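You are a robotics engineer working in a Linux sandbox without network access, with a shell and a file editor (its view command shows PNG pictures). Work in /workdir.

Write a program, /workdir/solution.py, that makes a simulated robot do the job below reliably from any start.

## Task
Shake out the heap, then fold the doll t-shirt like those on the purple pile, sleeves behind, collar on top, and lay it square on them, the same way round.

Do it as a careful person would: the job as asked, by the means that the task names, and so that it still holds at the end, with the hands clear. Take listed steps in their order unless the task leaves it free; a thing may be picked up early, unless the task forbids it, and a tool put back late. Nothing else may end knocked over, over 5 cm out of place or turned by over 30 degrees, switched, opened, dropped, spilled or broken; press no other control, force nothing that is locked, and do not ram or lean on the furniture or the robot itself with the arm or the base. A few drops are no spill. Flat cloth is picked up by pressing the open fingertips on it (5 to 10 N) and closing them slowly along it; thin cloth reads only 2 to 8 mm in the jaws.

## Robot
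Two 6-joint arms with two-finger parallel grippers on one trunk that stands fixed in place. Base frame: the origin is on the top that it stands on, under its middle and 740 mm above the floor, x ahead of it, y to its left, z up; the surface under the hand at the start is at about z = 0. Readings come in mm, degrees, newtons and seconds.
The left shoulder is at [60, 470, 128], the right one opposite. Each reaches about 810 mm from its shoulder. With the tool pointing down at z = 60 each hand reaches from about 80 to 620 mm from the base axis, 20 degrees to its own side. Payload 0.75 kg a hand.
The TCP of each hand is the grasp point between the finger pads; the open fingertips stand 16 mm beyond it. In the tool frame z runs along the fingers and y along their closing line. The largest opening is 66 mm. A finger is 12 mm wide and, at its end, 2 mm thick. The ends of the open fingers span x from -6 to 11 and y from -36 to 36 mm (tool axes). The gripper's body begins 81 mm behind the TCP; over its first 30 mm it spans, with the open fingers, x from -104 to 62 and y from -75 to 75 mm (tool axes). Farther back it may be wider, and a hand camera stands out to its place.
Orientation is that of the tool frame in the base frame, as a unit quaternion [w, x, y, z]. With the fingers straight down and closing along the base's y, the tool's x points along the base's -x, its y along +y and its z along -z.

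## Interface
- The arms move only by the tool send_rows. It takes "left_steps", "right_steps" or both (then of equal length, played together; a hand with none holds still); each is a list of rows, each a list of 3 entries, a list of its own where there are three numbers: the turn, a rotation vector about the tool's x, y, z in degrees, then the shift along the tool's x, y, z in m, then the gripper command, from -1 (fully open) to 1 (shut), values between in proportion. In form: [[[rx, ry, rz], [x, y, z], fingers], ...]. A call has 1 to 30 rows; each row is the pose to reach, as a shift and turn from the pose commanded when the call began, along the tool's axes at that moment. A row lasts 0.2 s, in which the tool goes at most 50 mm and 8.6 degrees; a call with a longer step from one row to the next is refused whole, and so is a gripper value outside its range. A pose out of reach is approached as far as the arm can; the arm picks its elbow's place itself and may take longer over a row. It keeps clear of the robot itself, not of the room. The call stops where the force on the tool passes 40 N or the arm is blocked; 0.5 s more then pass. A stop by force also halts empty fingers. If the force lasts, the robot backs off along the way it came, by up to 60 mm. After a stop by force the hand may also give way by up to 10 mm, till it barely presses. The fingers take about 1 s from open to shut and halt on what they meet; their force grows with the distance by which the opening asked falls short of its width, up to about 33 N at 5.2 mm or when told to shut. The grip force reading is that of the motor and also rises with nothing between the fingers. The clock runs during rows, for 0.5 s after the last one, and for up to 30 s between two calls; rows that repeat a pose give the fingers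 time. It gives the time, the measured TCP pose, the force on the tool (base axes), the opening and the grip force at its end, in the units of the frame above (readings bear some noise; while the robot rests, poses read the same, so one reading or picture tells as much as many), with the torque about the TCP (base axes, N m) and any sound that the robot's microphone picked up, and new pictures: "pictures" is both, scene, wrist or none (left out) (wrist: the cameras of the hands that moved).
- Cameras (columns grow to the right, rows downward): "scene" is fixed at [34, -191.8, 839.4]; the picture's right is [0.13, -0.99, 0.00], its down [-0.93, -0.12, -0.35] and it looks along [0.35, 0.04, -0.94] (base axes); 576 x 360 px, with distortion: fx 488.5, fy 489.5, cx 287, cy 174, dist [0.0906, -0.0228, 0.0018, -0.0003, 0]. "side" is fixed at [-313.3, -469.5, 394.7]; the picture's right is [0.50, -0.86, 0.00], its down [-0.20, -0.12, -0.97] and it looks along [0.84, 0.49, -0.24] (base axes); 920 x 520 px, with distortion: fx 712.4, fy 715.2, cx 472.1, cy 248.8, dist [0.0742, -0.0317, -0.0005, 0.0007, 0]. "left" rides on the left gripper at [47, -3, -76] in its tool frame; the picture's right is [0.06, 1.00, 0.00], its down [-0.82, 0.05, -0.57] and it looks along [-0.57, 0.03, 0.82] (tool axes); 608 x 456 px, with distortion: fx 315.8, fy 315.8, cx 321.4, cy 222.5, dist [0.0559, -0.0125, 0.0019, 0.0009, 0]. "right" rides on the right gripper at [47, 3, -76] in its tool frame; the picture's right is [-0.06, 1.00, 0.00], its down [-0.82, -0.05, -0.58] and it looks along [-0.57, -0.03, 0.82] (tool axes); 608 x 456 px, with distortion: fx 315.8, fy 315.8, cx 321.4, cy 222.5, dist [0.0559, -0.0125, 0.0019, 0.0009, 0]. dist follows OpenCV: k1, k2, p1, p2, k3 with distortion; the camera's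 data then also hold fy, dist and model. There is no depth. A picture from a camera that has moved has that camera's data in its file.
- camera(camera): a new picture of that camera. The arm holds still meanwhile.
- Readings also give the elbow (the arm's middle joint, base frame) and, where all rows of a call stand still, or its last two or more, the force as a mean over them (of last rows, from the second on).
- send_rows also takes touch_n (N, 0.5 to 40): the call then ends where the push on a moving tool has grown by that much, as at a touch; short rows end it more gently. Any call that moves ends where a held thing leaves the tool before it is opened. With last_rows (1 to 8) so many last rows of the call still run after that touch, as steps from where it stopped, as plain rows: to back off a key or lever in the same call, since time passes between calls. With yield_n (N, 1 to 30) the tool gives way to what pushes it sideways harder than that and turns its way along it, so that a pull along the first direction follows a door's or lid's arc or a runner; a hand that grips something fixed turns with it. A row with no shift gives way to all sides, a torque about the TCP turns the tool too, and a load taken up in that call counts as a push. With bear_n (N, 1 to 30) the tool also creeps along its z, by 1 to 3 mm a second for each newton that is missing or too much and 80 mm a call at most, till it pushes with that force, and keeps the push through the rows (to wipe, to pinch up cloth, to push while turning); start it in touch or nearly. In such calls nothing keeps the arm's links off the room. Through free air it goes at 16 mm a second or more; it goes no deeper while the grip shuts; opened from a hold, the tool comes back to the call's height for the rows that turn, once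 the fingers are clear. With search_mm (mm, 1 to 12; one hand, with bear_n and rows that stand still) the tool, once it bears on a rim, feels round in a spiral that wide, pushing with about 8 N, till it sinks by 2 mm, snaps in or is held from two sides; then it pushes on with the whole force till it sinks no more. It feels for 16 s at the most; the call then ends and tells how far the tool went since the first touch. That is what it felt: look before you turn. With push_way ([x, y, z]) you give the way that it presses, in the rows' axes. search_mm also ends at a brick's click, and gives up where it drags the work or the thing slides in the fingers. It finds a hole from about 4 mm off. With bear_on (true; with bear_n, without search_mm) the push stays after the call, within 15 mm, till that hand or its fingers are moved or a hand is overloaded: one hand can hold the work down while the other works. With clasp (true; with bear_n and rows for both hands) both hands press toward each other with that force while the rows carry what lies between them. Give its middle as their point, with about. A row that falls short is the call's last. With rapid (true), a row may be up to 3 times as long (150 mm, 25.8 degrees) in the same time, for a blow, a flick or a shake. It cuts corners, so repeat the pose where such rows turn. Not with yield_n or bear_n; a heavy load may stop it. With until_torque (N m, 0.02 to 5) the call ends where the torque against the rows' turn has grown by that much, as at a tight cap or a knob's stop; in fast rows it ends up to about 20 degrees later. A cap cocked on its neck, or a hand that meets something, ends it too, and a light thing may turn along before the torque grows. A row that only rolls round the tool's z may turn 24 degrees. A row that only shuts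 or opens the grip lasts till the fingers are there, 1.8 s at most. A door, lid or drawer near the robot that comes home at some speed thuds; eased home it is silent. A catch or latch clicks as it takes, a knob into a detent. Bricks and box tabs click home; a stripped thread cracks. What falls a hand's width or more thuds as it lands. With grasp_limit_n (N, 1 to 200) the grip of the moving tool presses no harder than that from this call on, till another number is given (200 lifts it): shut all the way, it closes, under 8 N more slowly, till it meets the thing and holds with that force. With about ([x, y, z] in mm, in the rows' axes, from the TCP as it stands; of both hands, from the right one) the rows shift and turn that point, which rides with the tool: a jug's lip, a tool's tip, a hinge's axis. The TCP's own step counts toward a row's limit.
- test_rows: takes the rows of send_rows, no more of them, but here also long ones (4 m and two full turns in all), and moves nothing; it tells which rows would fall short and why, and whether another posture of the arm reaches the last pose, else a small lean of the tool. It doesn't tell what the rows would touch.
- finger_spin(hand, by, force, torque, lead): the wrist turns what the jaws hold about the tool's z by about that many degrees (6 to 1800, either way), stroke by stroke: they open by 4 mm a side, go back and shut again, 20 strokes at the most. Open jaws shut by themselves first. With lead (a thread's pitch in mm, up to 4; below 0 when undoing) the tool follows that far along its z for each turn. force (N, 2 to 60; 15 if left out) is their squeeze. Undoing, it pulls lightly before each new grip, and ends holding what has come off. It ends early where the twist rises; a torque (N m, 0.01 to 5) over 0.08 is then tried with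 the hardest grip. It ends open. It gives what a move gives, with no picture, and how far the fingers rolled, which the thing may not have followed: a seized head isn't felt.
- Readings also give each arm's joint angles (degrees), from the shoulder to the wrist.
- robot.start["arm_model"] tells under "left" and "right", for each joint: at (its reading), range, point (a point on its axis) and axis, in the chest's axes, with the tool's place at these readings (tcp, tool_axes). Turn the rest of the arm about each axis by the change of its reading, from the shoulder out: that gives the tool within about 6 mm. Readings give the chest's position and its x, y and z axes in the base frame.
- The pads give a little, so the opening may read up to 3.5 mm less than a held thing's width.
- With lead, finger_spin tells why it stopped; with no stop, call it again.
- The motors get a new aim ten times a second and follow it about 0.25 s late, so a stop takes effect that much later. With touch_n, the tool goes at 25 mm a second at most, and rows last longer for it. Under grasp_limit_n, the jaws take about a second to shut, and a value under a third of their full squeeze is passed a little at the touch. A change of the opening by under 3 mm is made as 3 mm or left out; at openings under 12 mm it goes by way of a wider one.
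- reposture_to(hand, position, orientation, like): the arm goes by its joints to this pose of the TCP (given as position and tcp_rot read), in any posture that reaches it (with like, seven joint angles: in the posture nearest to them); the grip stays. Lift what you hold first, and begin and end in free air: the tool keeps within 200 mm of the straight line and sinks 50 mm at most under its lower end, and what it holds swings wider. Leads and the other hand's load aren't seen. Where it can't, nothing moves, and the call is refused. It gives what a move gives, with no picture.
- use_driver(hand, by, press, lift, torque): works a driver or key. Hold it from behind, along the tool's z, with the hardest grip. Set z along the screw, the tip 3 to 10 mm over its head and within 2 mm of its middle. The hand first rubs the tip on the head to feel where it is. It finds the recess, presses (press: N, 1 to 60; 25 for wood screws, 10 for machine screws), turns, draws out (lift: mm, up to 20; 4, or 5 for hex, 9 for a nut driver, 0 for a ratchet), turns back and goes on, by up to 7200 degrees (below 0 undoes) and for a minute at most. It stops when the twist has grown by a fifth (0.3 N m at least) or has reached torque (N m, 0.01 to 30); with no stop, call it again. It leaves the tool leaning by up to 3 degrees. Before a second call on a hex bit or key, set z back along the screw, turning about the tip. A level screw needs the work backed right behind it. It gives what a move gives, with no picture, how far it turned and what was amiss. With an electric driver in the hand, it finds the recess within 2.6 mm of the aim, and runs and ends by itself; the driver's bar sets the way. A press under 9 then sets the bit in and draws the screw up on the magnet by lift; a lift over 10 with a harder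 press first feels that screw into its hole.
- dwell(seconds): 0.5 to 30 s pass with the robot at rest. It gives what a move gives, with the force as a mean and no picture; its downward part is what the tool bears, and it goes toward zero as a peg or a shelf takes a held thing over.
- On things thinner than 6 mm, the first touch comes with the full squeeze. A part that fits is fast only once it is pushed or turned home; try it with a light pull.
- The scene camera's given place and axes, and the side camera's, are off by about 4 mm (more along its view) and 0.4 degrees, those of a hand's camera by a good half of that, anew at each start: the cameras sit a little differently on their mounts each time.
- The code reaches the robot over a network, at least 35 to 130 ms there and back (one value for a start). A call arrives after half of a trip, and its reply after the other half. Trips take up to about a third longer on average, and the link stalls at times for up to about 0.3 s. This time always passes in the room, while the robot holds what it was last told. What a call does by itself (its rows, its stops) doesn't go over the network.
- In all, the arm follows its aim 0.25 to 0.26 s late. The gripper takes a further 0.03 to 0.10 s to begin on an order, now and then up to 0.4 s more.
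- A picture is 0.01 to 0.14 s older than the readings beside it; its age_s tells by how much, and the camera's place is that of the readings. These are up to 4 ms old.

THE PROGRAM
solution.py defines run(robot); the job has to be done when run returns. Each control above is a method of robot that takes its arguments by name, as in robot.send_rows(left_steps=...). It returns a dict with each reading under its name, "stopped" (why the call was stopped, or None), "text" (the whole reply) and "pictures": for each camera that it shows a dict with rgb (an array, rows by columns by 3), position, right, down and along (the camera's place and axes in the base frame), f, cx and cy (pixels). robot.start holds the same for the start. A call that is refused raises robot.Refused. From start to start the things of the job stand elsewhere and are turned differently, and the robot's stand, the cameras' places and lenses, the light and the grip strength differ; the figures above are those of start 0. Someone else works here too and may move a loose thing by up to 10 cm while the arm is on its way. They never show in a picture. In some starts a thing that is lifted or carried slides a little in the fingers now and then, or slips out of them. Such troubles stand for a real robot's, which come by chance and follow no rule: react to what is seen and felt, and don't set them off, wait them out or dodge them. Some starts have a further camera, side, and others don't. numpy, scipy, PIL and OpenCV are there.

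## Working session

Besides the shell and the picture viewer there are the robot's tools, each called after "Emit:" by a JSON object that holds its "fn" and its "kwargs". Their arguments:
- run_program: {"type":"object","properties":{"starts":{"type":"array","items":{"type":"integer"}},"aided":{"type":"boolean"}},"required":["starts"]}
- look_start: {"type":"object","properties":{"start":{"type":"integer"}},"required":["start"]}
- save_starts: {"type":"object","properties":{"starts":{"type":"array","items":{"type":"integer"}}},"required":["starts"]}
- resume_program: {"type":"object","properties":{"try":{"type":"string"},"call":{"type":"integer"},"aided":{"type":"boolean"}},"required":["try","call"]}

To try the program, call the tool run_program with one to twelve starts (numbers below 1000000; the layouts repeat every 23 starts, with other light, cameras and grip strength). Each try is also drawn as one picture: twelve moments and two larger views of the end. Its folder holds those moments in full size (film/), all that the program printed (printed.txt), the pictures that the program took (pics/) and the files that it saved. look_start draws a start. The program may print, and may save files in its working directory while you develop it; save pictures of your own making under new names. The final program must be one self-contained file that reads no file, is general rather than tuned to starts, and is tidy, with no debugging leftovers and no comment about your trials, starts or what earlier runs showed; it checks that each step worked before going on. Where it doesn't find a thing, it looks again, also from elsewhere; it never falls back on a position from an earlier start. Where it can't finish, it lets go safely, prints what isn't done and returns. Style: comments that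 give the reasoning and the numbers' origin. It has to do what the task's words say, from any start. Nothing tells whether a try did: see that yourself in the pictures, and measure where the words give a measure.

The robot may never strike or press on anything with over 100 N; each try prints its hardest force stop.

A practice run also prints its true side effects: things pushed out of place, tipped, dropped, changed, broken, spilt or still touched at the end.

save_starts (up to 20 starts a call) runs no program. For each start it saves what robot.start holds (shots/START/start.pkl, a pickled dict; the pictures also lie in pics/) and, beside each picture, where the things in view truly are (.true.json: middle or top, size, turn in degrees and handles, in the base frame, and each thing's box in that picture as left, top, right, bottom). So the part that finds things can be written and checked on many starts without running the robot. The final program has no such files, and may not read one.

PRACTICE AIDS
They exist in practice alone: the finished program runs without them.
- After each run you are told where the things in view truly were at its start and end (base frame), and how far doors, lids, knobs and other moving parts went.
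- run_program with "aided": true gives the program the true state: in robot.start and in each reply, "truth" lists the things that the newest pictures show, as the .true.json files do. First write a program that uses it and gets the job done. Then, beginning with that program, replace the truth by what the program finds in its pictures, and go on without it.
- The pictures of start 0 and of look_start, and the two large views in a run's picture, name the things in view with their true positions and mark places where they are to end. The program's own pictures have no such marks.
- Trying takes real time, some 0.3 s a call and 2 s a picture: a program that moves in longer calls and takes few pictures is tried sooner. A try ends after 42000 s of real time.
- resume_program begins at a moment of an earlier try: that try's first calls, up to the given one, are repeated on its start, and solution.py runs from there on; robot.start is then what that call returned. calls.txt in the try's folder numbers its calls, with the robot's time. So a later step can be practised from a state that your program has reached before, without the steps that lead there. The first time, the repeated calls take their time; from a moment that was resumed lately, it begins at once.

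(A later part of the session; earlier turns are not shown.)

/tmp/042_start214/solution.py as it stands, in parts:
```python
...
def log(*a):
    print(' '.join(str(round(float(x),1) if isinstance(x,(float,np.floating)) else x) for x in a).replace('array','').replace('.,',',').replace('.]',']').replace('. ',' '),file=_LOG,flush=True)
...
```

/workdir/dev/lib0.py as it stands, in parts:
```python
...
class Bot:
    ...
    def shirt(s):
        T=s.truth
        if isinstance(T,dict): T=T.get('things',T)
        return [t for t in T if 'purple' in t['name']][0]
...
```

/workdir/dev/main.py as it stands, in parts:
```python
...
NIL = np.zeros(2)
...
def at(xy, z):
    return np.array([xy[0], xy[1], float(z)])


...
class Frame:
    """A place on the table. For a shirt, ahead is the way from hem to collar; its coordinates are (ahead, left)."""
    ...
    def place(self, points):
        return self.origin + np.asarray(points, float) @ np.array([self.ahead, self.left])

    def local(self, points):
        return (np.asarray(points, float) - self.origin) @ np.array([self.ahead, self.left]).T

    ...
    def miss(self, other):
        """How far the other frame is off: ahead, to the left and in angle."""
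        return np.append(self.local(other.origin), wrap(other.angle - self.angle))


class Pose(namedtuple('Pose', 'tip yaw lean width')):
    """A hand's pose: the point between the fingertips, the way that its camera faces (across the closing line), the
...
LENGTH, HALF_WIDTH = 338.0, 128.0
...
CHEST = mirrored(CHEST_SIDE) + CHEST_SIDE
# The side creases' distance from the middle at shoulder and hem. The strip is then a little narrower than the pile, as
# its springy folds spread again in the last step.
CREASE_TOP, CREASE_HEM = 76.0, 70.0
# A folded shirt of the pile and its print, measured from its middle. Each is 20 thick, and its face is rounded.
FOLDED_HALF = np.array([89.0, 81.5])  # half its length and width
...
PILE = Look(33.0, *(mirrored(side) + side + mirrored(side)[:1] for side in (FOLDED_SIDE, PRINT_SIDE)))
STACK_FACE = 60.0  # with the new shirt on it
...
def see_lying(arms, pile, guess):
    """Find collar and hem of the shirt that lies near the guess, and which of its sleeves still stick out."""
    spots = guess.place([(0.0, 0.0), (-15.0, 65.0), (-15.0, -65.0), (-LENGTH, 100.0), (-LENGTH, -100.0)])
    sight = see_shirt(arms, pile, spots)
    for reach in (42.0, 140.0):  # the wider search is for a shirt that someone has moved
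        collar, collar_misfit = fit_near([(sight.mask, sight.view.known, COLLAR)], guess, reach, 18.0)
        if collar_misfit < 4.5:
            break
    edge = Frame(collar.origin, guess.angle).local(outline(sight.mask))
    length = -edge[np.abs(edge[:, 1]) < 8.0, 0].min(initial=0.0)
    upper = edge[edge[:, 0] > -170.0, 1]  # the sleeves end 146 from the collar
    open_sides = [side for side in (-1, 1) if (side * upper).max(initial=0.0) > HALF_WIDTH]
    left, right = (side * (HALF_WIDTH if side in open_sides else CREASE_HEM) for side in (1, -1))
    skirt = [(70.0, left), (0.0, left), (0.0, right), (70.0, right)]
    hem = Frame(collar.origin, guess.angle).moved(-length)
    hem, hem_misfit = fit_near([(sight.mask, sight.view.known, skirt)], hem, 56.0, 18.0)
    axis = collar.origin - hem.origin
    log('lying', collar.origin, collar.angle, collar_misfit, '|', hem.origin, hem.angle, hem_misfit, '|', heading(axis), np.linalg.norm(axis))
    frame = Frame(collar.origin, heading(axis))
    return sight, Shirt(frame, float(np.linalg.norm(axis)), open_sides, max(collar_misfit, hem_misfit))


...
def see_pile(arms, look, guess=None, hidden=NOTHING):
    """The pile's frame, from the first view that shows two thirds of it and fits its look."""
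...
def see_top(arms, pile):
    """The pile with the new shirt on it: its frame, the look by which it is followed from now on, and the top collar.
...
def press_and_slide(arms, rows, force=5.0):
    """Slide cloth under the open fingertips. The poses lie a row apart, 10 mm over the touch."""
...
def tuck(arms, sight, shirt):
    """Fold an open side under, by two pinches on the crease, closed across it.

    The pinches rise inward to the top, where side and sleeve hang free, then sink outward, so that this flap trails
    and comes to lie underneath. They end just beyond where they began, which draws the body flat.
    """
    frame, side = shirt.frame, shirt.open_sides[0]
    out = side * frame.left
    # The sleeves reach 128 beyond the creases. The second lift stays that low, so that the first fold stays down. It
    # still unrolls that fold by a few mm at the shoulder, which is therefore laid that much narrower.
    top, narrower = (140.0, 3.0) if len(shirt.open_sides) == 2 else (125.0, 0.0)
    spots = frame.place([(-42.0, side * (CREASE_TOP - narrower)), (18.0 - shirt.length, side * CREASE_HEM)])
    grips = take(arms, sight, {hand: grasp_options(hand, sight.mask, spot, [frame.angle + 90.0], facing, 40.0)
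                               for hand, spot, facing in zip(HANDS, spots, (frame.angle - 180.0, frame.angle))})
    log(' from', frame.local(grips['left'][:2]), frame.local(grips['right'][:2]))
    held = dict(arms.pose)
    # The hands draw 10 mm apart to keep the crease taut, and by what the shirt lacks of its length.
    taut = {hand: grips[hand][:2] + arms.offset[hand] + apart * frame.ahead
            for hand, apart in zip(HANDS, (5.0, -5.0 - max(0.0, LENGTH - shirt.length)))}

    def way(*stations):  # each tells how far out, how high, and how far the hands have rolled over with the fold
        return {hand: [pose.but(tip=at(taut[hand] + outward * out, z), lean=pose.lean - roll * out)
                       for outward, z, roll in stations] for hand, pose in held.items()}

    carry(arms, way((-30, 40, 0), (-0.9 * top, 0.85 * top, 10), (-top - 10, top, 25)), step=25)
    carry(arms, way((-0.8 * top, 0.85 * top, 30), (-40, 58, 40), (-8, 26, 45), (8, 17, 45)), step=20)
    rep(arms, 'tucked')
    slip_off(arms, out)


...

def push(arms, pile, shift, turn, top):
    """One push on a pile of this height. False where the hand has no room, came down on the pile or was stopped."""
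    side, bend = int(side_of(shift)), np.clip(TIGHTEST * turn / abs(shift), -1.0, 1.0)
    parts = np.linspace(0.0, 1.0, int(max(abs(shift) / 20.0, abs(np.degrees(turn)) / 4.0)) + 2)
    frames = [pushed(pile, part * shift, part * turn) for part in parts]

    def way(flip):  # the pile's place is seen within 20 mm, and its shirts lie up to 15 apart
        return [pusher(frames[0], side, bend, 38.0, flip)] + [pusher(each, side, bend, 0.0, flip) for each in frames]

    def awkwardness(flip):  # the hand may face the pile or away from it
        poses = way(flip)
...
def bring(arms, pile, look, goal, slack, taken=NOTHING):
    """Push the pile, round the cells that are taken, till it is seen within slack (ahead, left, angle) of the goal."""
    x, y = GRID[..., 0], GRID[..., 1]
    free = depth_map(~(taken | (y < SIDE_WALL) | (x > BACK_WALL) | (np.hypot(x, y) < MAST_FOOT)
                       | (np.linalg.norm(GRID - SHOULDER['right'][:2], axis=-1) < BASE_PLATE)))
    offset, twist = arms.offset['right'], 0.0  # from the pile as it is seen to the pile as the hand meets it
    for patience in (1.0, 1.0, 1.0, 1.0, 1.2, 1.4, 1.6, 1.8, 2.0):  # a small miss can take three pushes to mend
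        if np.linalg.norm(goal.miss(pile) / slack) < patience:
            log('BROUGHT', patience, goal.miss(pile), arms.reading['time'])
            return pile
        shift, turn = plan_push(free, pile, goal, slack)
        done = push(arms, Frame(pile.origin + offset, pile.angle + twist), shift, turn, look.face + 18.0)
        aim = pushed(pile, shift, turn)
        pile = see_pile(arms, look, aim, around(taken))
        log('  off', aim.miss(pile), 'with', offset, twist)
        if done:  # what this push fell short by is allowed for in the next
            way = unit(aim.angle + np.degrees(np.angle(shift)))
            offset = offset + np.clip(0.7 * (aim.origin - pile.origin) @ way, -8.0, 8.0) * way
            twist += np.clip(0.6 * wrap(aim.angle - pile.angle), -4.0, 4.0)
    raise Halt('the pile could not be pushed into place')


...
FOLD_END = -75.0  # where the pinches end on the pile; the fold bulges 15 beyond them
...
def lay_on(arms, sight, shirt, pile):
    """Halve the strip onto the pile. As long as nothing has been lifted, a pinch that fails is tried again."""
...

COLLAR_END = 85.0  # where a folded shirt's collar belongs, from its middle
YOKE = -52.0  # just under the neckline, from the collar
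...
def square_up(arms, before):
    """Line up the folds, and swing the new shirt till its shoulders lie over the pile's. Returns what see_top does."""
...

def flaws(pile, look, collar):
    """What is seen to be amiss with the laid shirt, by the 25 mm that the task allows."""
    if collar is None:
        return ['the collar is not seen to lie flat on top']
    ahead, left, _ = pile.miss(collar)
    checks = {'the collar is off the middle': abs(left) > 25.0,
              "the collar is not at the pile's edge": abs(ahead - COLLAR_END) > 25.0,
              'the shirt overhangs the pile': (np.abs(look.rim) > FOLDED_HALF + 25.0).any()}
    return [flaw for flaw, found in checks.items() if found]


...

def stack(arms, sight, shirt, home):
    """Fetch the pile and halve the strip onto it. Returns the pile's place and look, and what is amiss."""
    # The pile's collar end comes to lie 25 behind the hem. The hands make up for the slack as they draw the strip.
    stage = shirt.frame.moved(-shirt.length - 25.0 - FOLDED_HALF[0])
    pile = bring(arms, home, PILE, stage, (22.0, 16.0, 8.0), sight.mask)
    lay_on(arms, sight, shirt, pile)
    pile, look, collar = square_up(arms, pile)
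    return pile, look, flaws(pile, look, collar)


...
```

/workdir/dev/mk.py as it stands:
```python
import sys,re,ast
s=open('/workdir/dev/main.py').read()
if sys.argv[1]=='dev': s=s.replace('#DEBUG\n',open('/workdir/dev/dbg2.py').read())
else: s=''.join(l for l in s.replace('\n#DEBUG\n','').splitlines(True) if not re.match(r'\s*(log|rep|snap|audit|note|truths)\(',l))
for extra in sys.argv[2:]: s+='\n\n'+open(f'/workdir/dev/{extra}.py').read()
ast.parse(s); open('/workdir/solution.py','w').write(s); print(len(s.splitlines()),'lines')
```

```bash
cd /workdir && cat > dev/edit43.py <<'EOF'
s=open('/workdir/dev/main_042.py').read()
def R(a,b):
    global s
    assert s.count(a)==1,(s.count(a),a)
    s=s.replace(a,b)
R('''# The side creases' distance from the middle at shoulder and hem. The strip is then a little narrower than the pile, as
# its springy folds spread again in the last step.
CREASE_TOP, CREASE_HEM = 76.0, 70.0
''','''# The side creases' distance from the middle at shoulder and hem, for the right side (-1) and the left (1). They lie
# within the pile's 81, as the springy folds unroll a little later on: the right one, which is made first, at the
# shoulder while the other is made, and the left one, which lies outermost, at the hem while the strip is halved.
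CREASES = {-1: (73.0, 72.0), 1: (76.0, 67.0)}
''')
R('''    left, right = (side * (HALF_WIDTH if side in open_sides else CREASE_HEM) for side in (1, -1))
''','''    left, right = (side * (HALF_WIDTH if side in open_sides else HALF_STRIP) for side in (1, -1))
''')
R('''CREASES = {-1: (73.0, 72.0), 1: (76.0, 67.0)}
''','''CREASES = {-1: (73.0, 72.0), 1: (76.0, 67.0)}
HALF_STRIP = 70.0  # half the width that this leaves at the hem
''')
R('''    # The sleeves reach 128 beyond the creases. The second lift stays that low, so that the first fold stays down. It
    # still unrolls that fold by a few mm at the shoulder, which is therefore laid that much narrower.
    top, narrower = (140.0, 3.0) if len(shirt.open_sides) == 2 else (125.0, 0.0)
    spots = frame.place([(-42.0, side * (CREASE_TOP - narrower)), (18.0 - shirt.length, side * CREASE_HEM)])
''','''    # The sleeves reach 128 beyond the creases. The second lift stays that low, so that the first fold stays down.
    top = 140.0 if len(shirt.open_sides) == 2 else 125.0
    # The pinches lie some 20 mm within the shoulder seam and the hem.
    spots = frame.place(np.column_stack([(-42.0, 18.0 - shirt.length), side * np.array(CREASES[side])]))
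''')
i,j=s.index('COLLAR_END = 85.0'),s.index('def flaws(')
s=s[:i]+'''# ---------------------------------------------------------------- squaring the pile
COLLAR_END = 85.0  # where a folded shirt's collar belongs, from its middle
SHOULDERS, YOKE = -28.0, -52.0  # from the collar to the packet's corners, and to just under the neckline


def top_left(pile, collar):
    """How far left of the pile's middle the new shirt lies at its shoulders."""
    return pile.local(collar.place([SHOULDERS, 0.0]))[1]


def best_left(pile, look, collar):
    """Where it lies best: in the middle, unless a side fold has unrolled.

    Whether that is the right one at the shoulder or the left one at the hem, the collar half belongs farther left by
    half as much, up to 10 mm. Only what stands out 5 mm beyond the pile's side can be told from the pile.
    """
    across = look.rim[look.rim[:, 0] > -10.0, 1]
    beyond = {side: (side * across).max() - FOLDED_HALF[1] for side in (1, -1)}
    unrolled = [out - side * top_left(pile, collar) for side, out in beyond.items() if out > 5.0]
    return np.clip(max(unrolled, default=0.0) / 2, 0.0, 10.0)


def swing_top(arms, pile, off):
    """Swing the collar half about the fold, by the yoke. Under 4 N its sleeves follow, and the pile stays."""
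    pivot = pile.place([FOLD_END, 0.0])
    spot = np.array([COLLAR_END + YOKE - FOLD_END, off - 12.0 * np.sign(off)])  # on the leading side, to pull it
    swing = -np.degrees((off + 5.0 * np.sign(off)) / spot[0])  # the soft arm trails by 5 mm
    frames = [Frame(pivot, pile.angle + part * swing) for part in (0, 0, 0, 0, 0.25, 0.5, 0.75, 1, 1)]
    way = [Pose(at(frame.place(spot) + arms.offset['right'], STACK_FACE + 2.0), frame.angle, NIL, 60.0)
           for frame in frames]
    press_and_slide(arms, {'right': way}, 4.0)


def centre_top(arms, pile):
    """Swing the new shirt till its shoulders lie over the pile's. Returns what see_top does."""
    pile, look, collar = see_top(arms, pile)
    aim = best_left(pile, look, collar) if collar else 0.0
    for _ in range(2):
        off = top_left(pile, collar) - aim if collar else 0.0
        log('OVER', off, aim)
        if abs(off) < 7.0:  # about as well as it can be seen and swung
            break
        swing_top(arms, pile, off)
        pile, look, collar = see_top(arms, pile)
    return pile, look, collar


def line_up_folds(arms, pile, look, before):
    """The upper shirts may have slid back on the lowest one, whose fold they then hide. A push on the folds to 15 mm
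    beyond where the pile lay before meets all three. Returns the pile's new place."""
    shift = max(pile.miss(before)[0], 0.0) + 15.0
    log('SLID', shift - 15.0)
    push(arms, Frame(pile.origin + arms.offset['right'], pile.angle), complex(shift), 0.0, look)
    return see_pile(arms, look, pile)


'''+s[j:]
R('''    pile = bring(arms, home, PILE, stage, (22.0, 16.0, 8.0), sight.mask)
    lay_on(arms, sight, shirt, pile)
    pile, look, collar = square_up(arms, pile)
    return pile, look, flaws(pile, look, collar)
''','''    fetched = bring(arms, home, PILE, stage, (22.0, 16.0, 8.0), sight.mask)
    lay_on(arms, sight, shirt, fetched)
    pile, look, collar = centre_top(arms, fetched)
    return line_up_folds(arms, pile, look, fetched), look, flaws(pile, look, collar)
''')
R('''def push(arms, pile, shift, turn, top):
    """One push on a pile of this height. False where the hand has no room, came down on the pile or was stopped."""
''','''def push(arms, pile, shift, turn, look):
    """One push on a pile of this look. False where the hand has no room, came down on the pile or was stopped."""
    top = look.face + 18.0  # just over its highest bulge
''')
R('''shift, turn, look.face + 18.0)''','''shift, turn, look)''')
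R('''def stack(arms''','''# ---------------------------------------------------------------- the job
def stack(arms''')
open('/workdir/dev/main.py','w').write(s)
EOF
python3 dev/edit43.py && python3 dev/mk.py final && awk 'length>120{print NR": "length": "$0}' solution.py; grep -n 'CREASE_' solution.py; python3 dev/mk.py dev; python3 - <<'E'
import glob,re,numpy as np
n=lambda s:[float(x) for x in re.findall(r'-?\d+\.?\d*',s)]
for run in ('040','041','042'):
  out=[]
  for d in sorted(glob.glob(f'/workdir/runs/{run}_start*')):
    L=open(d+'/log.txt').read().split('\n'); t=n([l for l in L if l.startswith('TOP')][0]); old=n([l for l in L if l.startswith('OVER')][0])[0]
    x=t[1]-28*np.sin(np.radians(t[2])); un=[o-s*x for s,o in ((1,t[7]-81.5),(-1,-t[5]-81.5)) if o>5]; aim=np.clip(max(un,default=0)/2,0,10)
    out.append(f"{d.split('start')[1]}: x{x:.0f} [{t[5]:.0f},{t[7]:.0f}] aim{aim:.0f} off{x-aim:.0f}({old:.0f})")
  print(run,' | '.join(out))
E
```

```text
1287 lines
1375 lines
040 200: x-15 [-91,78] aim0 off-15(-16) | 201: x-7 [-87,76] aim0 off-7(-10) | 202: x-23 [-91,86] aim0 off-23(0) | 203: x-7 [-99,80] aim5 off-12(-8) | 204: x-3 [-92,76] aim4 off-7(-6) | 205: x-3 [-106,84] aim10 off-13(-7) | 206: x-8 [-85,90] aim8 off-16(0) | 207: x10 [-95,84] aim10 off-0(0) | 208: x-6 [-94,91] aim8 off-14(-2) | 209: x-9 [-83,83] aim0 off-9(-8) | 210: x6 [-89,96] aim7 off-1(4) | 211: x14 [-89,81] aim10 off4(0)
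041 127: x5 [-94,78] aim9 off-4(0) | 13: x-31 [-93,85] aim0 off-31(-23) | 133: x6 [-83,86] aim0 off6(3) | 154: x-6 [-89,80] aim1 off-7(-8) | 16: x-9 [-96,82] aim3 off-12(-15) | 17: x3 [-103,78] aim10 off-7(0) | 200: x-7 [-96,78] aim4 off-11(-12) | 203: x-14 [-83,81] aim0 off-14(-9) | 205: x-8 [-98,81] aim4 off-12(-11) | 209: x2 [-84,82] aim0 off2(1) | 212: x-6 [-80,80] aim0 off-6(-5) | 213: x5 [-96,83] aim10 off-5(0)
042 215: x-16 [-93,78] aim0 off-16(-14) | 216: x-12 [-88,77] aim0 off-12(-11) | 217: x-3 [-90,94] aim8 off-11(20) | 218: x-16 [-84,91] aim10 off-26(0) | 219: x-3 [-91,80] aim3 off-6(-4) | 220: x-11 [-82,80] aim0 off-11(-9) | 221: x-3 [-92,82] aim4 off-7(-2) | 222: x1 [-85,77] aim0 off1(2) | 223: x-10 [-80,77] aim0 off-10(-3) | 224: x5 [-85,80] aim0 off5(-4) | 225: x-3 [-100,82] aim8 off-11(0)
```

```bash
cd /workdir && cp dev/main.py dev/main_043.py
python3 dev/mk.py dev; seq 0 22 | xargs -P 2 -n 12 python3 dev/dry.py q 2>&1 | awk '/^==/{if(n)printf "%s:%s ",s,n; s=$2; n=0} /plan/{n++} /HALT|Not done|ROOM|STRAIN|ROLL|Error|line/{print "\n"$0} END{print s":"n}' | cut -c1-200; cat dev/topv.py; ls runs/042_start215
```

```text
1375 lines
12:3 13:3 14:4 15:2 16:4 17:3 18:4 19:3 20:4 21:4 22:3 0:4 1:5 2:4 3:3 4:3 5:3 6:4 7:4 8:4 9:3 10:4 11:5
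"""topv.py run starts res cols [first|last|both|all] : the packet after laying / squaring, in the pile's axes"""
import sys,glob,re
sys.path.insert(0,'/workdir/dev')
from geo import *; from mont import mont
from fake import S
run=sys.argv[1]; res=float(sys.argv[3]); cols=int(sys.argv[4]); mode=sys.argv[5]; ims=[];lab=[]
for s in sys.argv[2].split(','):
    d=f'/workdir/runs/{run}_start{s}'; sc=sorted(glob.glob(d+'/pics/*_scene.png'))
    L=open(d+'/log.txt').read().split('\n'); k=[i for i,l in enumerate(L) if l.startswith('TOP')]
    if not k: continue
    n=sum(1 for l in L[k[0]:] if l.startswith('  plan')); i=len(sc)-1-n-(1 if any(l.startswith('END') for l in L) else 0)
    m=[j for j,l in enumerate(L) if l.startswith('MID')][-1]; j=max(j for j in range(m) if L[j].startswith('PILE'))
    p=[float(x) for x in re.findall(r'-?\d+\.?\d*',L[j])]; F=S['Frame'](p[:2],p[2]); idx=list(range(i-len(k)+1,i+1))
    for q in {'first':idx[:1],'last':idx[-1:],'both':[idx[0],idx[-1]],'all':idx}[mode]:
        pic=load_pic(sc[q]); a,b=np.meshgrid(np.arange(118,-118,-res),np.arange(120,-120,-res),indexing='ij')
        uv=project(pic,np.dstack([F.place(np.stack([a,b],-1)),np.full(a.shape,54.)])).astype(np.float32)
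        im=cv2.remap(pic['rgb'],uv[...,0],uv[...,1],cv2.INTER_CUBIC)[:,:,::-1]; im=(255*(im/255.)**.7).astype(np.uint8).copy()
        for y in (-81,81): im[::5,int((120-y)/res)]=(0,255,0)
        for x in (-89,89): im[int((118-x)/res),::5]=(0,255,0)
        ims.append(im); lab.append(s)
cv2.imwrite('/workdir/view/a.png',mont(ims,cols,1,lab))
calls.txt
film
film.png
log.txt
pics
printed.txt
solution.py
```

```bash
cd /workdir; ls; diff dev/main.py dev/main_043.py && echo same; wc -l solution.py
```

```text
dev
pics
runs
shots
solution.py
start0
view
same
1375 solution.py
```

Emit:
{"fn": "run_program", "kwargs": {"starts": [226,227,228,229,230,231,232,233,234,235,236,237]}}

```text
start 226: the program ran to its end; ended at 270 s after 138 calls; force stops 0; side effects: none; picture: runs/043_start226/film.png
truly, at the start (base frame, mm): purple doll t-shirt middle [358.0, -210.0, 21.0], its own corners (two of the hem, then the upper outer ends) [[308.0, -297.0, 2.0], [356.0, -275.0, 21.0], [462.0, -276.0, 3.0], [309.0, -123.0, 1.0]], the middle of its top edge [448.0, -227.0, 8.0], 27% lying open; blue eye middle [314.0, 353.0, 64.0], turned -90.0 degrees; folded doll t-shirt middle [444.0, -480.0, 30.0], turned -62.0 degrees; blue eye middle [314.0, 317.0, 64.0], turned -90.0 degrees; folded doll t-shirt middle [449.0, -470.0, 10.0], turned -65.0 degrees; leaflet middle [589.0, 335.0, 133.0], turned -90.0 degrees; scrap tray middle [235.0, 200.0, 11.0], turned -86.0 degrees
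truly, at the end (base frame, mm): purple doll t-shirt middle [442.0, -501.0, 53.0], its own corners (two of the hem, then the upper outer ends) [[484.0, -438.0, 48.0], [511.0, -495.0, 50.0], [463.0, -484.0, 47.0], [483.0, -510.0, 52.0]], the middle of its top edge [524.0, -456.0, 42.0], 30% lying open; blue eye middle [314.0, 353.0, 64.0], turned -90.0 degrees; blue eye middle [314.0, 317.0, 64.0], turned -90.0 degrees; scrap tray middle [235.0, 200.0, 11.0], turned -86.0 degrees; leaflet middle [589.0, 335.0, 133.0], turned -90.0 degrees; folded doll t-shirt middle [446.0, -482.0, 30.0], turned -63.0 degrees; folded doll t-shirt middle [450.0, -477.0, 10.0], turned -62.0 degrees
The shirt lies folded on the pile.

start 227: the program ran to its end; ended at 249 s after 133 calls; force stops 0; side effects: none; picture: runs/043_start227/film.png
truly, at the start (base frame, mm): purple doll t-shirt middle [371.0, -115.0, 21.0], its own corners (two of the hem, then the upper outer ends) [[328.0, -205.0, 2.0], [374.0, -180.0, 21.0], [479.0, -174.0, 3.0], [316.0, -32.0, 1.0]], the middle of its top edge [462.0, -126.0, 8.0], 27% lying open; scrap tray middle [235.0, 200.0, 11.0], turned -86.0 degrees; folded doll t-shirt middle [371.0, -375.0, 30.0], turned -110.0 degrees; folded doll t-shirt middle [379.0, -380.0, 10.0], turned -113.0 degrees
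truly, at the end (base frame, mm): purple doll t-shirt middle [359.0, -363.0, 51.0], its own corners (two of the hem, then the upper outer ends) [[439.0, -364.0, 48.0], [391.0, -432.0, 53.0], [405.0, -383.0, 45.0], [377.0, -409.0, 54.0]], the middle of its top edge [447.0, -393.0, 42.0], 31% lying open; blue eye middle [314.0, 317.0, 64.0], turned -90.0 degrees; scrap tray middle [235.0, 200.0, 11.0], turned -86.0 degrees; leaflet middle [589.0, 335.0, 133.0], turned -90.0 degrees; folded doll t-shirt middle [378.0, -364.0, 30.0], turned -113.0 degrees; folded doll t-shirt middle [370.0, -370.0, 10.0], turned -116.0 degrees
The shirt lies folded on the pile.

start 228: the program ran to its end; ended at 316 s after 174 calls; force stops 0; side effects: none; picture: runs/043_start228/film.png
truly, at the start (base frame, mm): purple doll t-shirt middle [416.0, -178.0, 21.0], its own corners (two of the hem, then the upper outer ends) [[341.0, -246.0, 2.0], [394.0, -240.0, 21.0], [494.0, -273.0, 3.0], [395.0, -81.0, 1.0]], the middle of its top edge [496.0, -222.0, 8.0], 27% lying open; folded doll t-shirt middle [393.0, -378.0, 30.0], turned -109.0 degrees; folded doll t-shirt middle [401.0, -383.0, 10.0], turned -112.0 degrees; scrap tray middle [285.0, 200.0, 11.0], turned -86.0 degrees; blue eye middle [364.0, 317.0, 64.0], turned -90.0 degrees; leaflet middle [639.0, 335.0, 133.0], turned -90.0 degrees
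truly, at the end (base frame, mm): purple doll t-shirt middle [378.0, -359.0, 51.0], its own corners (two of the hem, then the upper outer ends) [[459.0, -366.0, 47.0], [401.0, -423.0, 50.0], [415.0, -362.0, 46.0], [392.0, -408.0, 54.0]], the middle of its top edge [454.0, -415.0, 43.0], 29% lying open; blue eye middle [364.0, 317.0, 64.0], turned -90.0 degrees; scrap tray middle [285.0, 200.0, 11.0], turned -86.0 degrees; leaflet middle [639.0, 335.0, 133.0], turned -90.0 degrees; folded doll t-shirt middle [409.0, -370.0, 30.0], turned -104.0 degrees; folded doll t-shirt middle [393.0, -371.0, 10.0], turned -110.0 degrees
The shirt lies folded on the pile.

start 229: the program ran to its end; ended at 255 s after 135 calls; force stops 0; side effects: none; picture: runs/043_start229/film.png
truly, at the start (base frame, mm): purple doll t-shirt middle [342.0, -105.0, 21.0], its own corners (two of the hem, then the upper outer ends) [[256.0, -156.0, 2.0], [309.0, -161.0, 21.0], [400.0, -214.0, 3.0], [342.0, -5.0, 1.0]], the middle of its top edge [412.0, -164.0, 8.0], 26% lying open; leaflet middle [589.0, 335.0, 133.0], turned -90.0 degrees; folded doll t-shirt middle [307.0, -406.0, 30.0], turned -66.0 degrees; folded doll t-shirt middle [313.0, -394.0, 10.0], turned -69.0 degrees; scrap tray middle [235.0, 200.0, 11.0], turned -86.0 degrees
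truly, at the end (base frame, mm): purple doll t-shirt middle [298.0, -415.0, 51.0], its own corners (two of the hem, then the upper outer ends) [[348.0, -331.0, 45.0], [373.0, -440.0, 50.0], [339.0, -406.0, 45.0], [341.0, -435.0, 56.0]], the middle of its top edge [384.0, -374.0, 42.0], 32% lying open; scrap tray middle [235.0, 200.0, 11.0], turned -86.0 degrees; leaflet middle [589.0, 335.0, 133.0], turned -90.0 degrees; folded doll t-shirt middle [311.0, -407.0, 30.0], turned -66.0 degrees; folded doll t-shirt middle [307.0, -398.0, 10.0], turned -67.0 degrees
The shirt lies folded on the pile.

start 230: the program ran to its end; ended at 248 s after 127 calls; force stops 0; side effects: none; picture: runs/043_start230/film.png
truly, at the start (base frame, mm): purple doll t-shirt middle [400.0, -124.0, 21.0], its own corners (two of the hem, then the upper outer ends) [[365.0, -219.0, 2.0], [409.0, -189.0, 21.0], [513.0, -171.0, 3.0], [336.0, -47.0, 1.0]], the middle of its top edge [491.0, -125.0, 8.0], 26% lying open; scrap tray middle [235.0, 200.0, 11.0], turned -86.0 degrees; folded doll t-shirt middle [313.0, -485.0, 30.0], turned -68.0 degrees; folded doll t-shirt middle [319.0, -473.0, 10.0], turned -70.0 degrees
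truly, at the end (base frame, mm): purple doll t-shirt middle [300.0, -487.0, 53.0], its own corners (two of the hem, then the upper outer ends) [[354.0, -416.0, 45.0], [369.0, -512.0, 49.0], [326.0, -445.0, 48.0], [352.0, -487.0, 52.0]], the middle of its top edge [388.0, -456.0, 42.0], 31% lying open; scrap tray middle [235.0, 200.0, 11.0], turned -86.0 degrees; leaflet middle [589.0, 335.0, 133.0], turned -90.0 degrees; folded doll t-shirt middle [316.0, -481.0, 30.0], turned -68.0 degrees; folded doll t-shirt middle [313.0, -475.0, 10.0], turned -68.0 degrees
The shirt lies folded on the pile.

start 231: the program ran to its end; ended at 258 s after 134 calls; force stops 0; side effects: none; picture: runs/043_start231/film.png
truly, at the start (base frame, mm): purple doll t-shirt middle [340.0, -197.0, 21.0], its own corners (two of the hem, then the upper outer ends) [[264.0, -264.0, 2.0], [317.0, -258.0, 21.0], [416.0, -293.0, 3.0], [320.0, -99.0, 1.0]], the middle of its top edge [419.0, -242.0, 8.0], 27% lying open; blue eye middle [314.0, 353.0, 64.0], turned -90.0 degrees; blue eye middle [314.0, 317.0, 64.0], turned -90.0 degrees; leaflet middle [589.0, 335.0, 133.0], turned -90.0 degrees; folded doll t-shirt middle [398.0, -467.0, 30.0], turned -112.0 degrees; folded doll t-shirt middle [406.0, -472.0, 10.0], turned -114.0 degrees; scrap tray middle [235.0, 200.0, 11.0], turned -86.0 degrees
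truly, at the end (base frame, mm): purple doll t-shirt middle [393.0, -475.0, 52.0], its own corners (two of the hem, then the upper outer ends) [[464.0, -458.0, 50.0], [435.0, -519.0, 50.0], [445.0, -471.0, 45.0], [416.0, -515.0, 55.0]], the middle of its top edge [483.0, -506.0, 42.0], 31% lying open; blue eye middle [314.0, 353.0, 64.0], turned -90.0 degrees; blue eye middle [314.0, 317.0, 64.0], turned -90.0 degrees; scrap tray middle [235.0, 200.0, 11.0], turned -86.0 degrees; leaflet middle [589.0, 335.0, 133.0], turned -90.0 degrees; folded doll t-shirt middle [411.0, -471.0, 30.0], turned -108.0 degrees; folded doll t-shirt middle [409.0, -478.0, 10.0], turned -109.0 degrees
The shirt lies folded on the pile.

start 232: the program ran to its end; ended at 11 s after 10 calls; force stops 0; side effects: none; picture: runs/043_start232/film.png
truly, at the start (base frame, mm): purple doll t-shirt middle [373.0, -123.0, 21.0], its own corners (two of the hem, then the upper outer ends) [[323.0, -210.0, 2.0], [371.0, -188.0, 21.0], [477.0, -189.0, 3.0], [323.0, -37.0, 1.0]], the middle of its top edge [463.0, -140.0, 8.0], 27% lying open; scrap tray middle [235.0, 200.0, 11.0], turned -86.0 degrees; folded doll t-shirt middle [263.0, -432.0, 30.0], turned -84.0 degrees; folded doll t-shirt middle [273.0, -425.0, 10.0], turned -86.0 degrees; blue eye middle [314.0, 317.0, 64.0], turned -90.0 degrees; blue eye middle [314.0, 353.0, 64.0], turned -90.0 degrees
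truly, at the end (base frame, mm): purple doll t-shirt middle [373.0, -123.0, 21.0], its own corners (two of the hem, then the upper outer ends) [[323.0, -210.0, 2.0], [371.0, -188.0, 21.0], [477.0, -189.0, 3.0], [323.0, -37.0, 1.0]], the middle of its top edge [463.0, -140.0, 8.0], 27% lying open; blue eye middle [314.0, 353.0, 64.0], turned -90.0 degrees; blue eye middle [314.0, 317.0, 64.0], turned -90.0 degrees; folded doll t-shirt middle [263.0, -432.0, 30.0], turned -84.0 degrees; folded doll t-shirt middle [273.0, -425.0, 10.0], turned -86.0 degrees; scrap tray middle [235.0, 200.0, 11.0], turned -86.0 degrees; leaflet middle [589.0, 335.0, 133.0], turned -90.0 degrees
Not done: the shirt is not folded, as the pile is not to be seen

start 233: the program ran to its end; ended at 243 s after 123 calls; force stops 0; side effects: none; picture: runs/043_start233/film.png
truly, at the start (base frame, mm): purple doll t-shirt middle [383.0, -135.0, 21.0], its own corners (two of the hem, then the upper outer ends) [[299.0, -189.0, 2.0], [351.0, -192.0, 21.0], [444.0, -242.0, 3.0], [380.0, -35.0, 1.0]], the middle of its top edge [455.0, -192.0, 8.0], 27% lying open; scrap tray middle [235.0, 200.0, 11.0], turned -86.0 degrees; folded doll t-shirt middle [301.0, -444.0, 30.0], turned -82.0 degrees; folded doll t-shirt middle [310.0, -436.0, 10.0], turned -85.0 degrees
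truly, at the end (base frame, mm): purple doll t-shirt middle [289.0, -445.0, 51.0], its own corners (two of the hem, then the upper outer ends) [[344.0, -404.0, 50.0], [352.0, -478.0, 48.0], [350.0, -425.0, 47.0], [337.0, -463.0, 52.0]], the middle of its top edge [382.0, -436.0, 42.0], 30% lying open; blue eye middle [314.0, 317.0, 64.0], turned -90.0 degrees; scrap tray middle [235.0, 200.0, 11.0], turned -86.0 degrees; leaflet middle [589.0, 335.0, 133.0], turned -90.0 degrees; folded doll t-shirt middle [298.0, -440.0, 30.0], turned -87.0 degrees; folded doll t-shirt middle [305.0, -434.0, 10.0], turned -86.0 degrees
The shirt lies folded on the pile.

start 234: the program ran to its end; ended at 256 s after 132 calls; force stops 0; side effects: none; picture: runs/043_start234/film.png
truly, at the start (base frame, mm): purple doll t-shirt middle [297.0, -161.0, 21.0], its own corners (two of the hem, then the upper outer ends) [[255.0, -252.0, 2.0], [301.0, -226.0, 21.0], [406.0, -218.0, 3.0], [240.0, -79.0, 1.0]], the middle of its top edge [388.0, -170.0, 8.0], 26% lying open; scrap tray middle [235.0, 200.0, 11.0], turned -86.0 degrees; folded doll t-shirt middle [339.0, -481.0, 30.0], turned -104.0 degrees; blue eye middle [314.0, 317.0, 64.0], turned -90.0 degrees; folded doll t-shirt middle [348.0, -487.0, 10.0], turned -107.0 degrees
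truly, at the end (base frame, mm): purple doll t-shirt middle [337.0, -487.0, 53.0], its own corners (two of the hem, then the upper outer ends) [[419.0, -460.0, 45.0], [371.0, -538.0, 49.0], [356.0, -508.0, 53.0], [381.0, -453.0, 50.0]], the middle of its top edge [433.0, -501.0, 43.0], 31% lying open; blue eye middle [314.0, 317.0, 64.0], turned -90.0 degrees; scrap tray middle [235.0, 200.0, 11.0], turned -86.0 degrees; leaflet middle [589.0, 335.0, 133.0], turned -90.0 degrees; folded doll t-shirt middle [354.0, -482.0, 30.0], turned -105.0 degrees; folded doll t-shirt middle [352.0, -492.0, 10.0], turned -105.0 degrees
The shirt lies folded on the pile.

start 235: the program ran to its end; ended at 248 s after 126 calls; force stops 0; side effects: none; picture: runs/043_start235/film.png
truly, at the start (base frame, mm): purple doll t-shirt middle [311.0, -184.0, 21.0], its own corners (two of the hem, then the upper outer ends) [[251.0, -264.0, 2.0], [301.0, -248.0, 21.0], [406.0, -262.0, 3.0], [272.0, -92.0, 1.0]], the middle of its top edge [398.0, -212.0, 8.0], 27% lying open; folded doll t-shirt middle [325.0, -430.0, 30.0], turned -92.0 degrees; folded doll t-shirt middle [333.0, -429.0, 10.0], turned -95.0 degrees; scrap tray middle [235.0, 200.0, 11.0], turned -86.0 degrees; blue eye middle [314.0, 317.0, 64.0], turned -90.0 degrees; blue eye middle [314.0, 353.0, 64.0], turned -90.0 degrees
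truly, at the end (base frame, mm): purple doll t-shirt middle [321.0, -434.0, 53.0], its own corners (two of the hem, then the upper outer ends) [[383.0, -425.0, 48.0], [376.0, -486.0, 48.0], [364.0, -405.0, 50.0], [373.0, -389.0, 51.0]], the middle of its top edge [421.0, -434.0, 43.0], 28% lying open; blue eye middle [314.0, 353.0, 64.0], turned -90.0 degrees; blue eye middle [314.0, 317.0, 64.0], turned -90.0 degrees; scrap tray middle [235.0, 200.0, 11.0], turned -86.0 degrees; leaflet middle [589.0, 335.0, 133.0], turned -90.0 degrees; folded doll t-shirt middle [336.0, -427.0, 30.0], turned -88.0 degrees; folded doll t-shirt middle [336.0, -429.0, 10.0], turned -89.0 degrees
The shirt lies folded on the pile.

start 236: the program ran to its end; ended at 247 s after 137 calls; force stops 0; side effects: none; picture: runs/043_start236/film.png
truly, at the start (base frame, mm): purple doll t-shirt middle [358.0, -202.0, 21.0], its own corners (two of the hem, then the upper outer ends) [[282.0, -268.0, 2.0], [335.0, -263.0, 21.0], [434.0, -298.0, 3.0], [339.0, -104.0, 1.0]], the middle of its top edge [437.0, -247.0, 8.0], 27% lying open; blue eye middle [314.0, 353.0, 64.0], turned -90.0 degrees; folded doll t-shirt middle [392.0, -431.0, 30.0], turned -105.0 degrees; blue eye middle [314.0, 317.0, 64.0], turned -90.0 degrees; folded doll t-shirt middle [400.0, -438.0, 10.0], turned -108.0 degrees; leaflet middle [589.0, 335.0, 133.0], turned -90.0 degrees; scrap tray middle [235.0, 200.0, 11.0], turned -86.0 degrees
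truly, at the end (base frame, mm): purple doll t-shirt middle [379.0, -420.0, 52.0], its own corners (two of the hem, then the upper outer ends) [[463.0, -402.0, 47.0], [438.0, -477.0, 47.0], [405.0, -440.0, 45.0], [396.0, -453.0, 59.0]], the middle of its top edge [469.0, -442.0, 43.0], 29% lying open; blue eye middle [314.0, 353.0, 64.0], turned -90.0 degrees; blue eye middle [314.0, 317.0, 64.0], turned -90.0 degrees; scrap tray middle [235.0, 200.0, 11.0], turned -86.0 degrees; leaflet middle [589.0, 335.0, 133.0], turned -90.0 degrees; folded doll t-shirt middle [393.0, -426.0, 30.0], turned -106.0 degrees; folded doll t-shirt middle [387.0, -434.0, 10.0], turned -103.0 degrees
The shirt lies folded on the pile.

start 237: the program ran to its end; ended at 248 s after 129 calls; force stops 0; side effects: none; picture: runs/043_start237/film.png
truly, at the start (base frame, mm): purple doll t-shirt middle [397.0, -196.0, 21.0], its own corners (two of the hem, then the upper outer ends) [[328.0, -270.0, 2.0], [380.0, -260.0, 21.0], [482.0, -285.0, 3.0], [368.0, -101.0, 1.0]], the middle of its top edge [480.0, -234.0, 8.0], 26% lying open; scrap tray middle [235.0, 200.0, 11.0], turned -86.0 degrees; blue eye middle [314.0, 317.0, 64.0], turned -90.0 degrees; folded doll t-shirt middle [437.0, -415.0, 30.0], turned -52.0 degrees; folded doll t-shirt middle [439.0, -409.0, 10.0], turned -54.0 degrees
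truly, at the end (base frame, mm): purple doll t-shirt middle [435.0, -423.0, 53.0], its own corners (two of the hem, then the upper outer ends) [[472.0, -365.0, 50.0], [502.0, -408.0, 49.0], [459.0, -420.0, 55.0], [453.0, -403.0, 58.0]], the middle of its top edge [513.0, -366.0, 44.0], 30% lying open; blue eye middle [314.0, 317.0, 64.0], turned -90.0 degrees; scrap tray middle [235.0, 200.0, 11.0], turned -86.0 degrees; leaflet middle [589.0, 335.0, 133.0], turned -90.0 degrees; folded doll t-shirt middle [445.0, -407.0, 30.0], turned -52.0 degrees; folded doll t-shirt middle [443.0, -406.0, 10.0], turned -53.0 degrees
The shirt lies folded on the pile.
```

```bash
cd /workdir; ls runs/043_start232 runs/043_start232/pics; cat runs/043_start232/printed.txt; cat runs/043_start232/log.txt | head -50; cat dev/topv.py
```

```text
runs/043_start232:
calls.txt
film
film.png
log.txt
pics
printed.txt
solution.py

runs/043_start232/pics:
000_left.json
000_left.png
000_right.json
000_right.png
000_scene.json
000_scene.png
000_side.json
000_side.png
002_scene.json
002_scene.png
004_right.json
004_right.png
006_right.json
006_right.png
009_right.json
009_right.png
Not done: the shirt is not folded, as the pile is not to be seen
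PILE [ 257 -420] -164.0 3.6 0.2
PILE
PILE
PILE
HALT the pile is not to be seen
"""topv.py run starts res cols [first|last|both|all] : the packet after laying / squaring, in the pile's axes"""
import sys,glob,re
sys.path.insert(0,'/workdir/dev')
from geo import *; from mont import mont
from fake import S
run=sys.argv[1]; res=float(sys.argv[3]); cols=int(sys.argv[4]); mode=sys.argv[5]; ims=[];lab=[]
for s in sys.argv[2].split(','):
    d=f'/workdir/runs/{run}_start{s}'; sc=sorted(glob.glob(d+'/pics/*_scene.png'))
    L=open(d+'/log.txt').read().split('\n'); k=[i for i,l in enumerate(L) if l.startswith('TOP')]
    if not k: continue
    n=sum(1 for l in L[k[0]:] if l.startswith('  plan')); i=len(sc)-1-n-(1 if any(l.startswith('END') for l in L) else 0)
    m=[j for j,l in enumerate(L) if l.startswith('MID')][-1]; j=max(j for j in range(m) if L[j].startswith('PILE'))
    p=[float(x) for x in re.findall(r'-?\d+\.?\d*',L[j])]; F=S['Frame'](p[:2],p[2]); idx=list(range(i-len(k)+1,i+1))
    for q in {'first':idx[:1],'last':idx[-1:],'both':[idx[0],idx[-1]],'all':idx}[mode]:
        pic=load_pic(sc[q]); a,b=np.meshgrid(np.arange(118,-118,-res),np.arange(120,-120,-res),indexing='ij')
        uv=project(pic,np.dstack([F.place(np.stack([a,b],-1)),np.full(a.shape,54.)])).astype(np.float32)
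        im=cv2.remap(pic['rgb'],uv[...,0],uv[...,1],cv2.INTER_CUBIC)[:,:,::-1]; im=(255*(im/255.)**.7).astype(np.uint8).copy()
        for y in (-81,81): im[::5,int((120-y)/res)]=(0,255,0)
        for x in (-89,89): im[int((118-x)/res),::5]=(0,255,0)
        ims.append(im); lab.append(s)
cv2.imwrite('/workdir/view/a.png',mont(ims,cols,1,lab))
```

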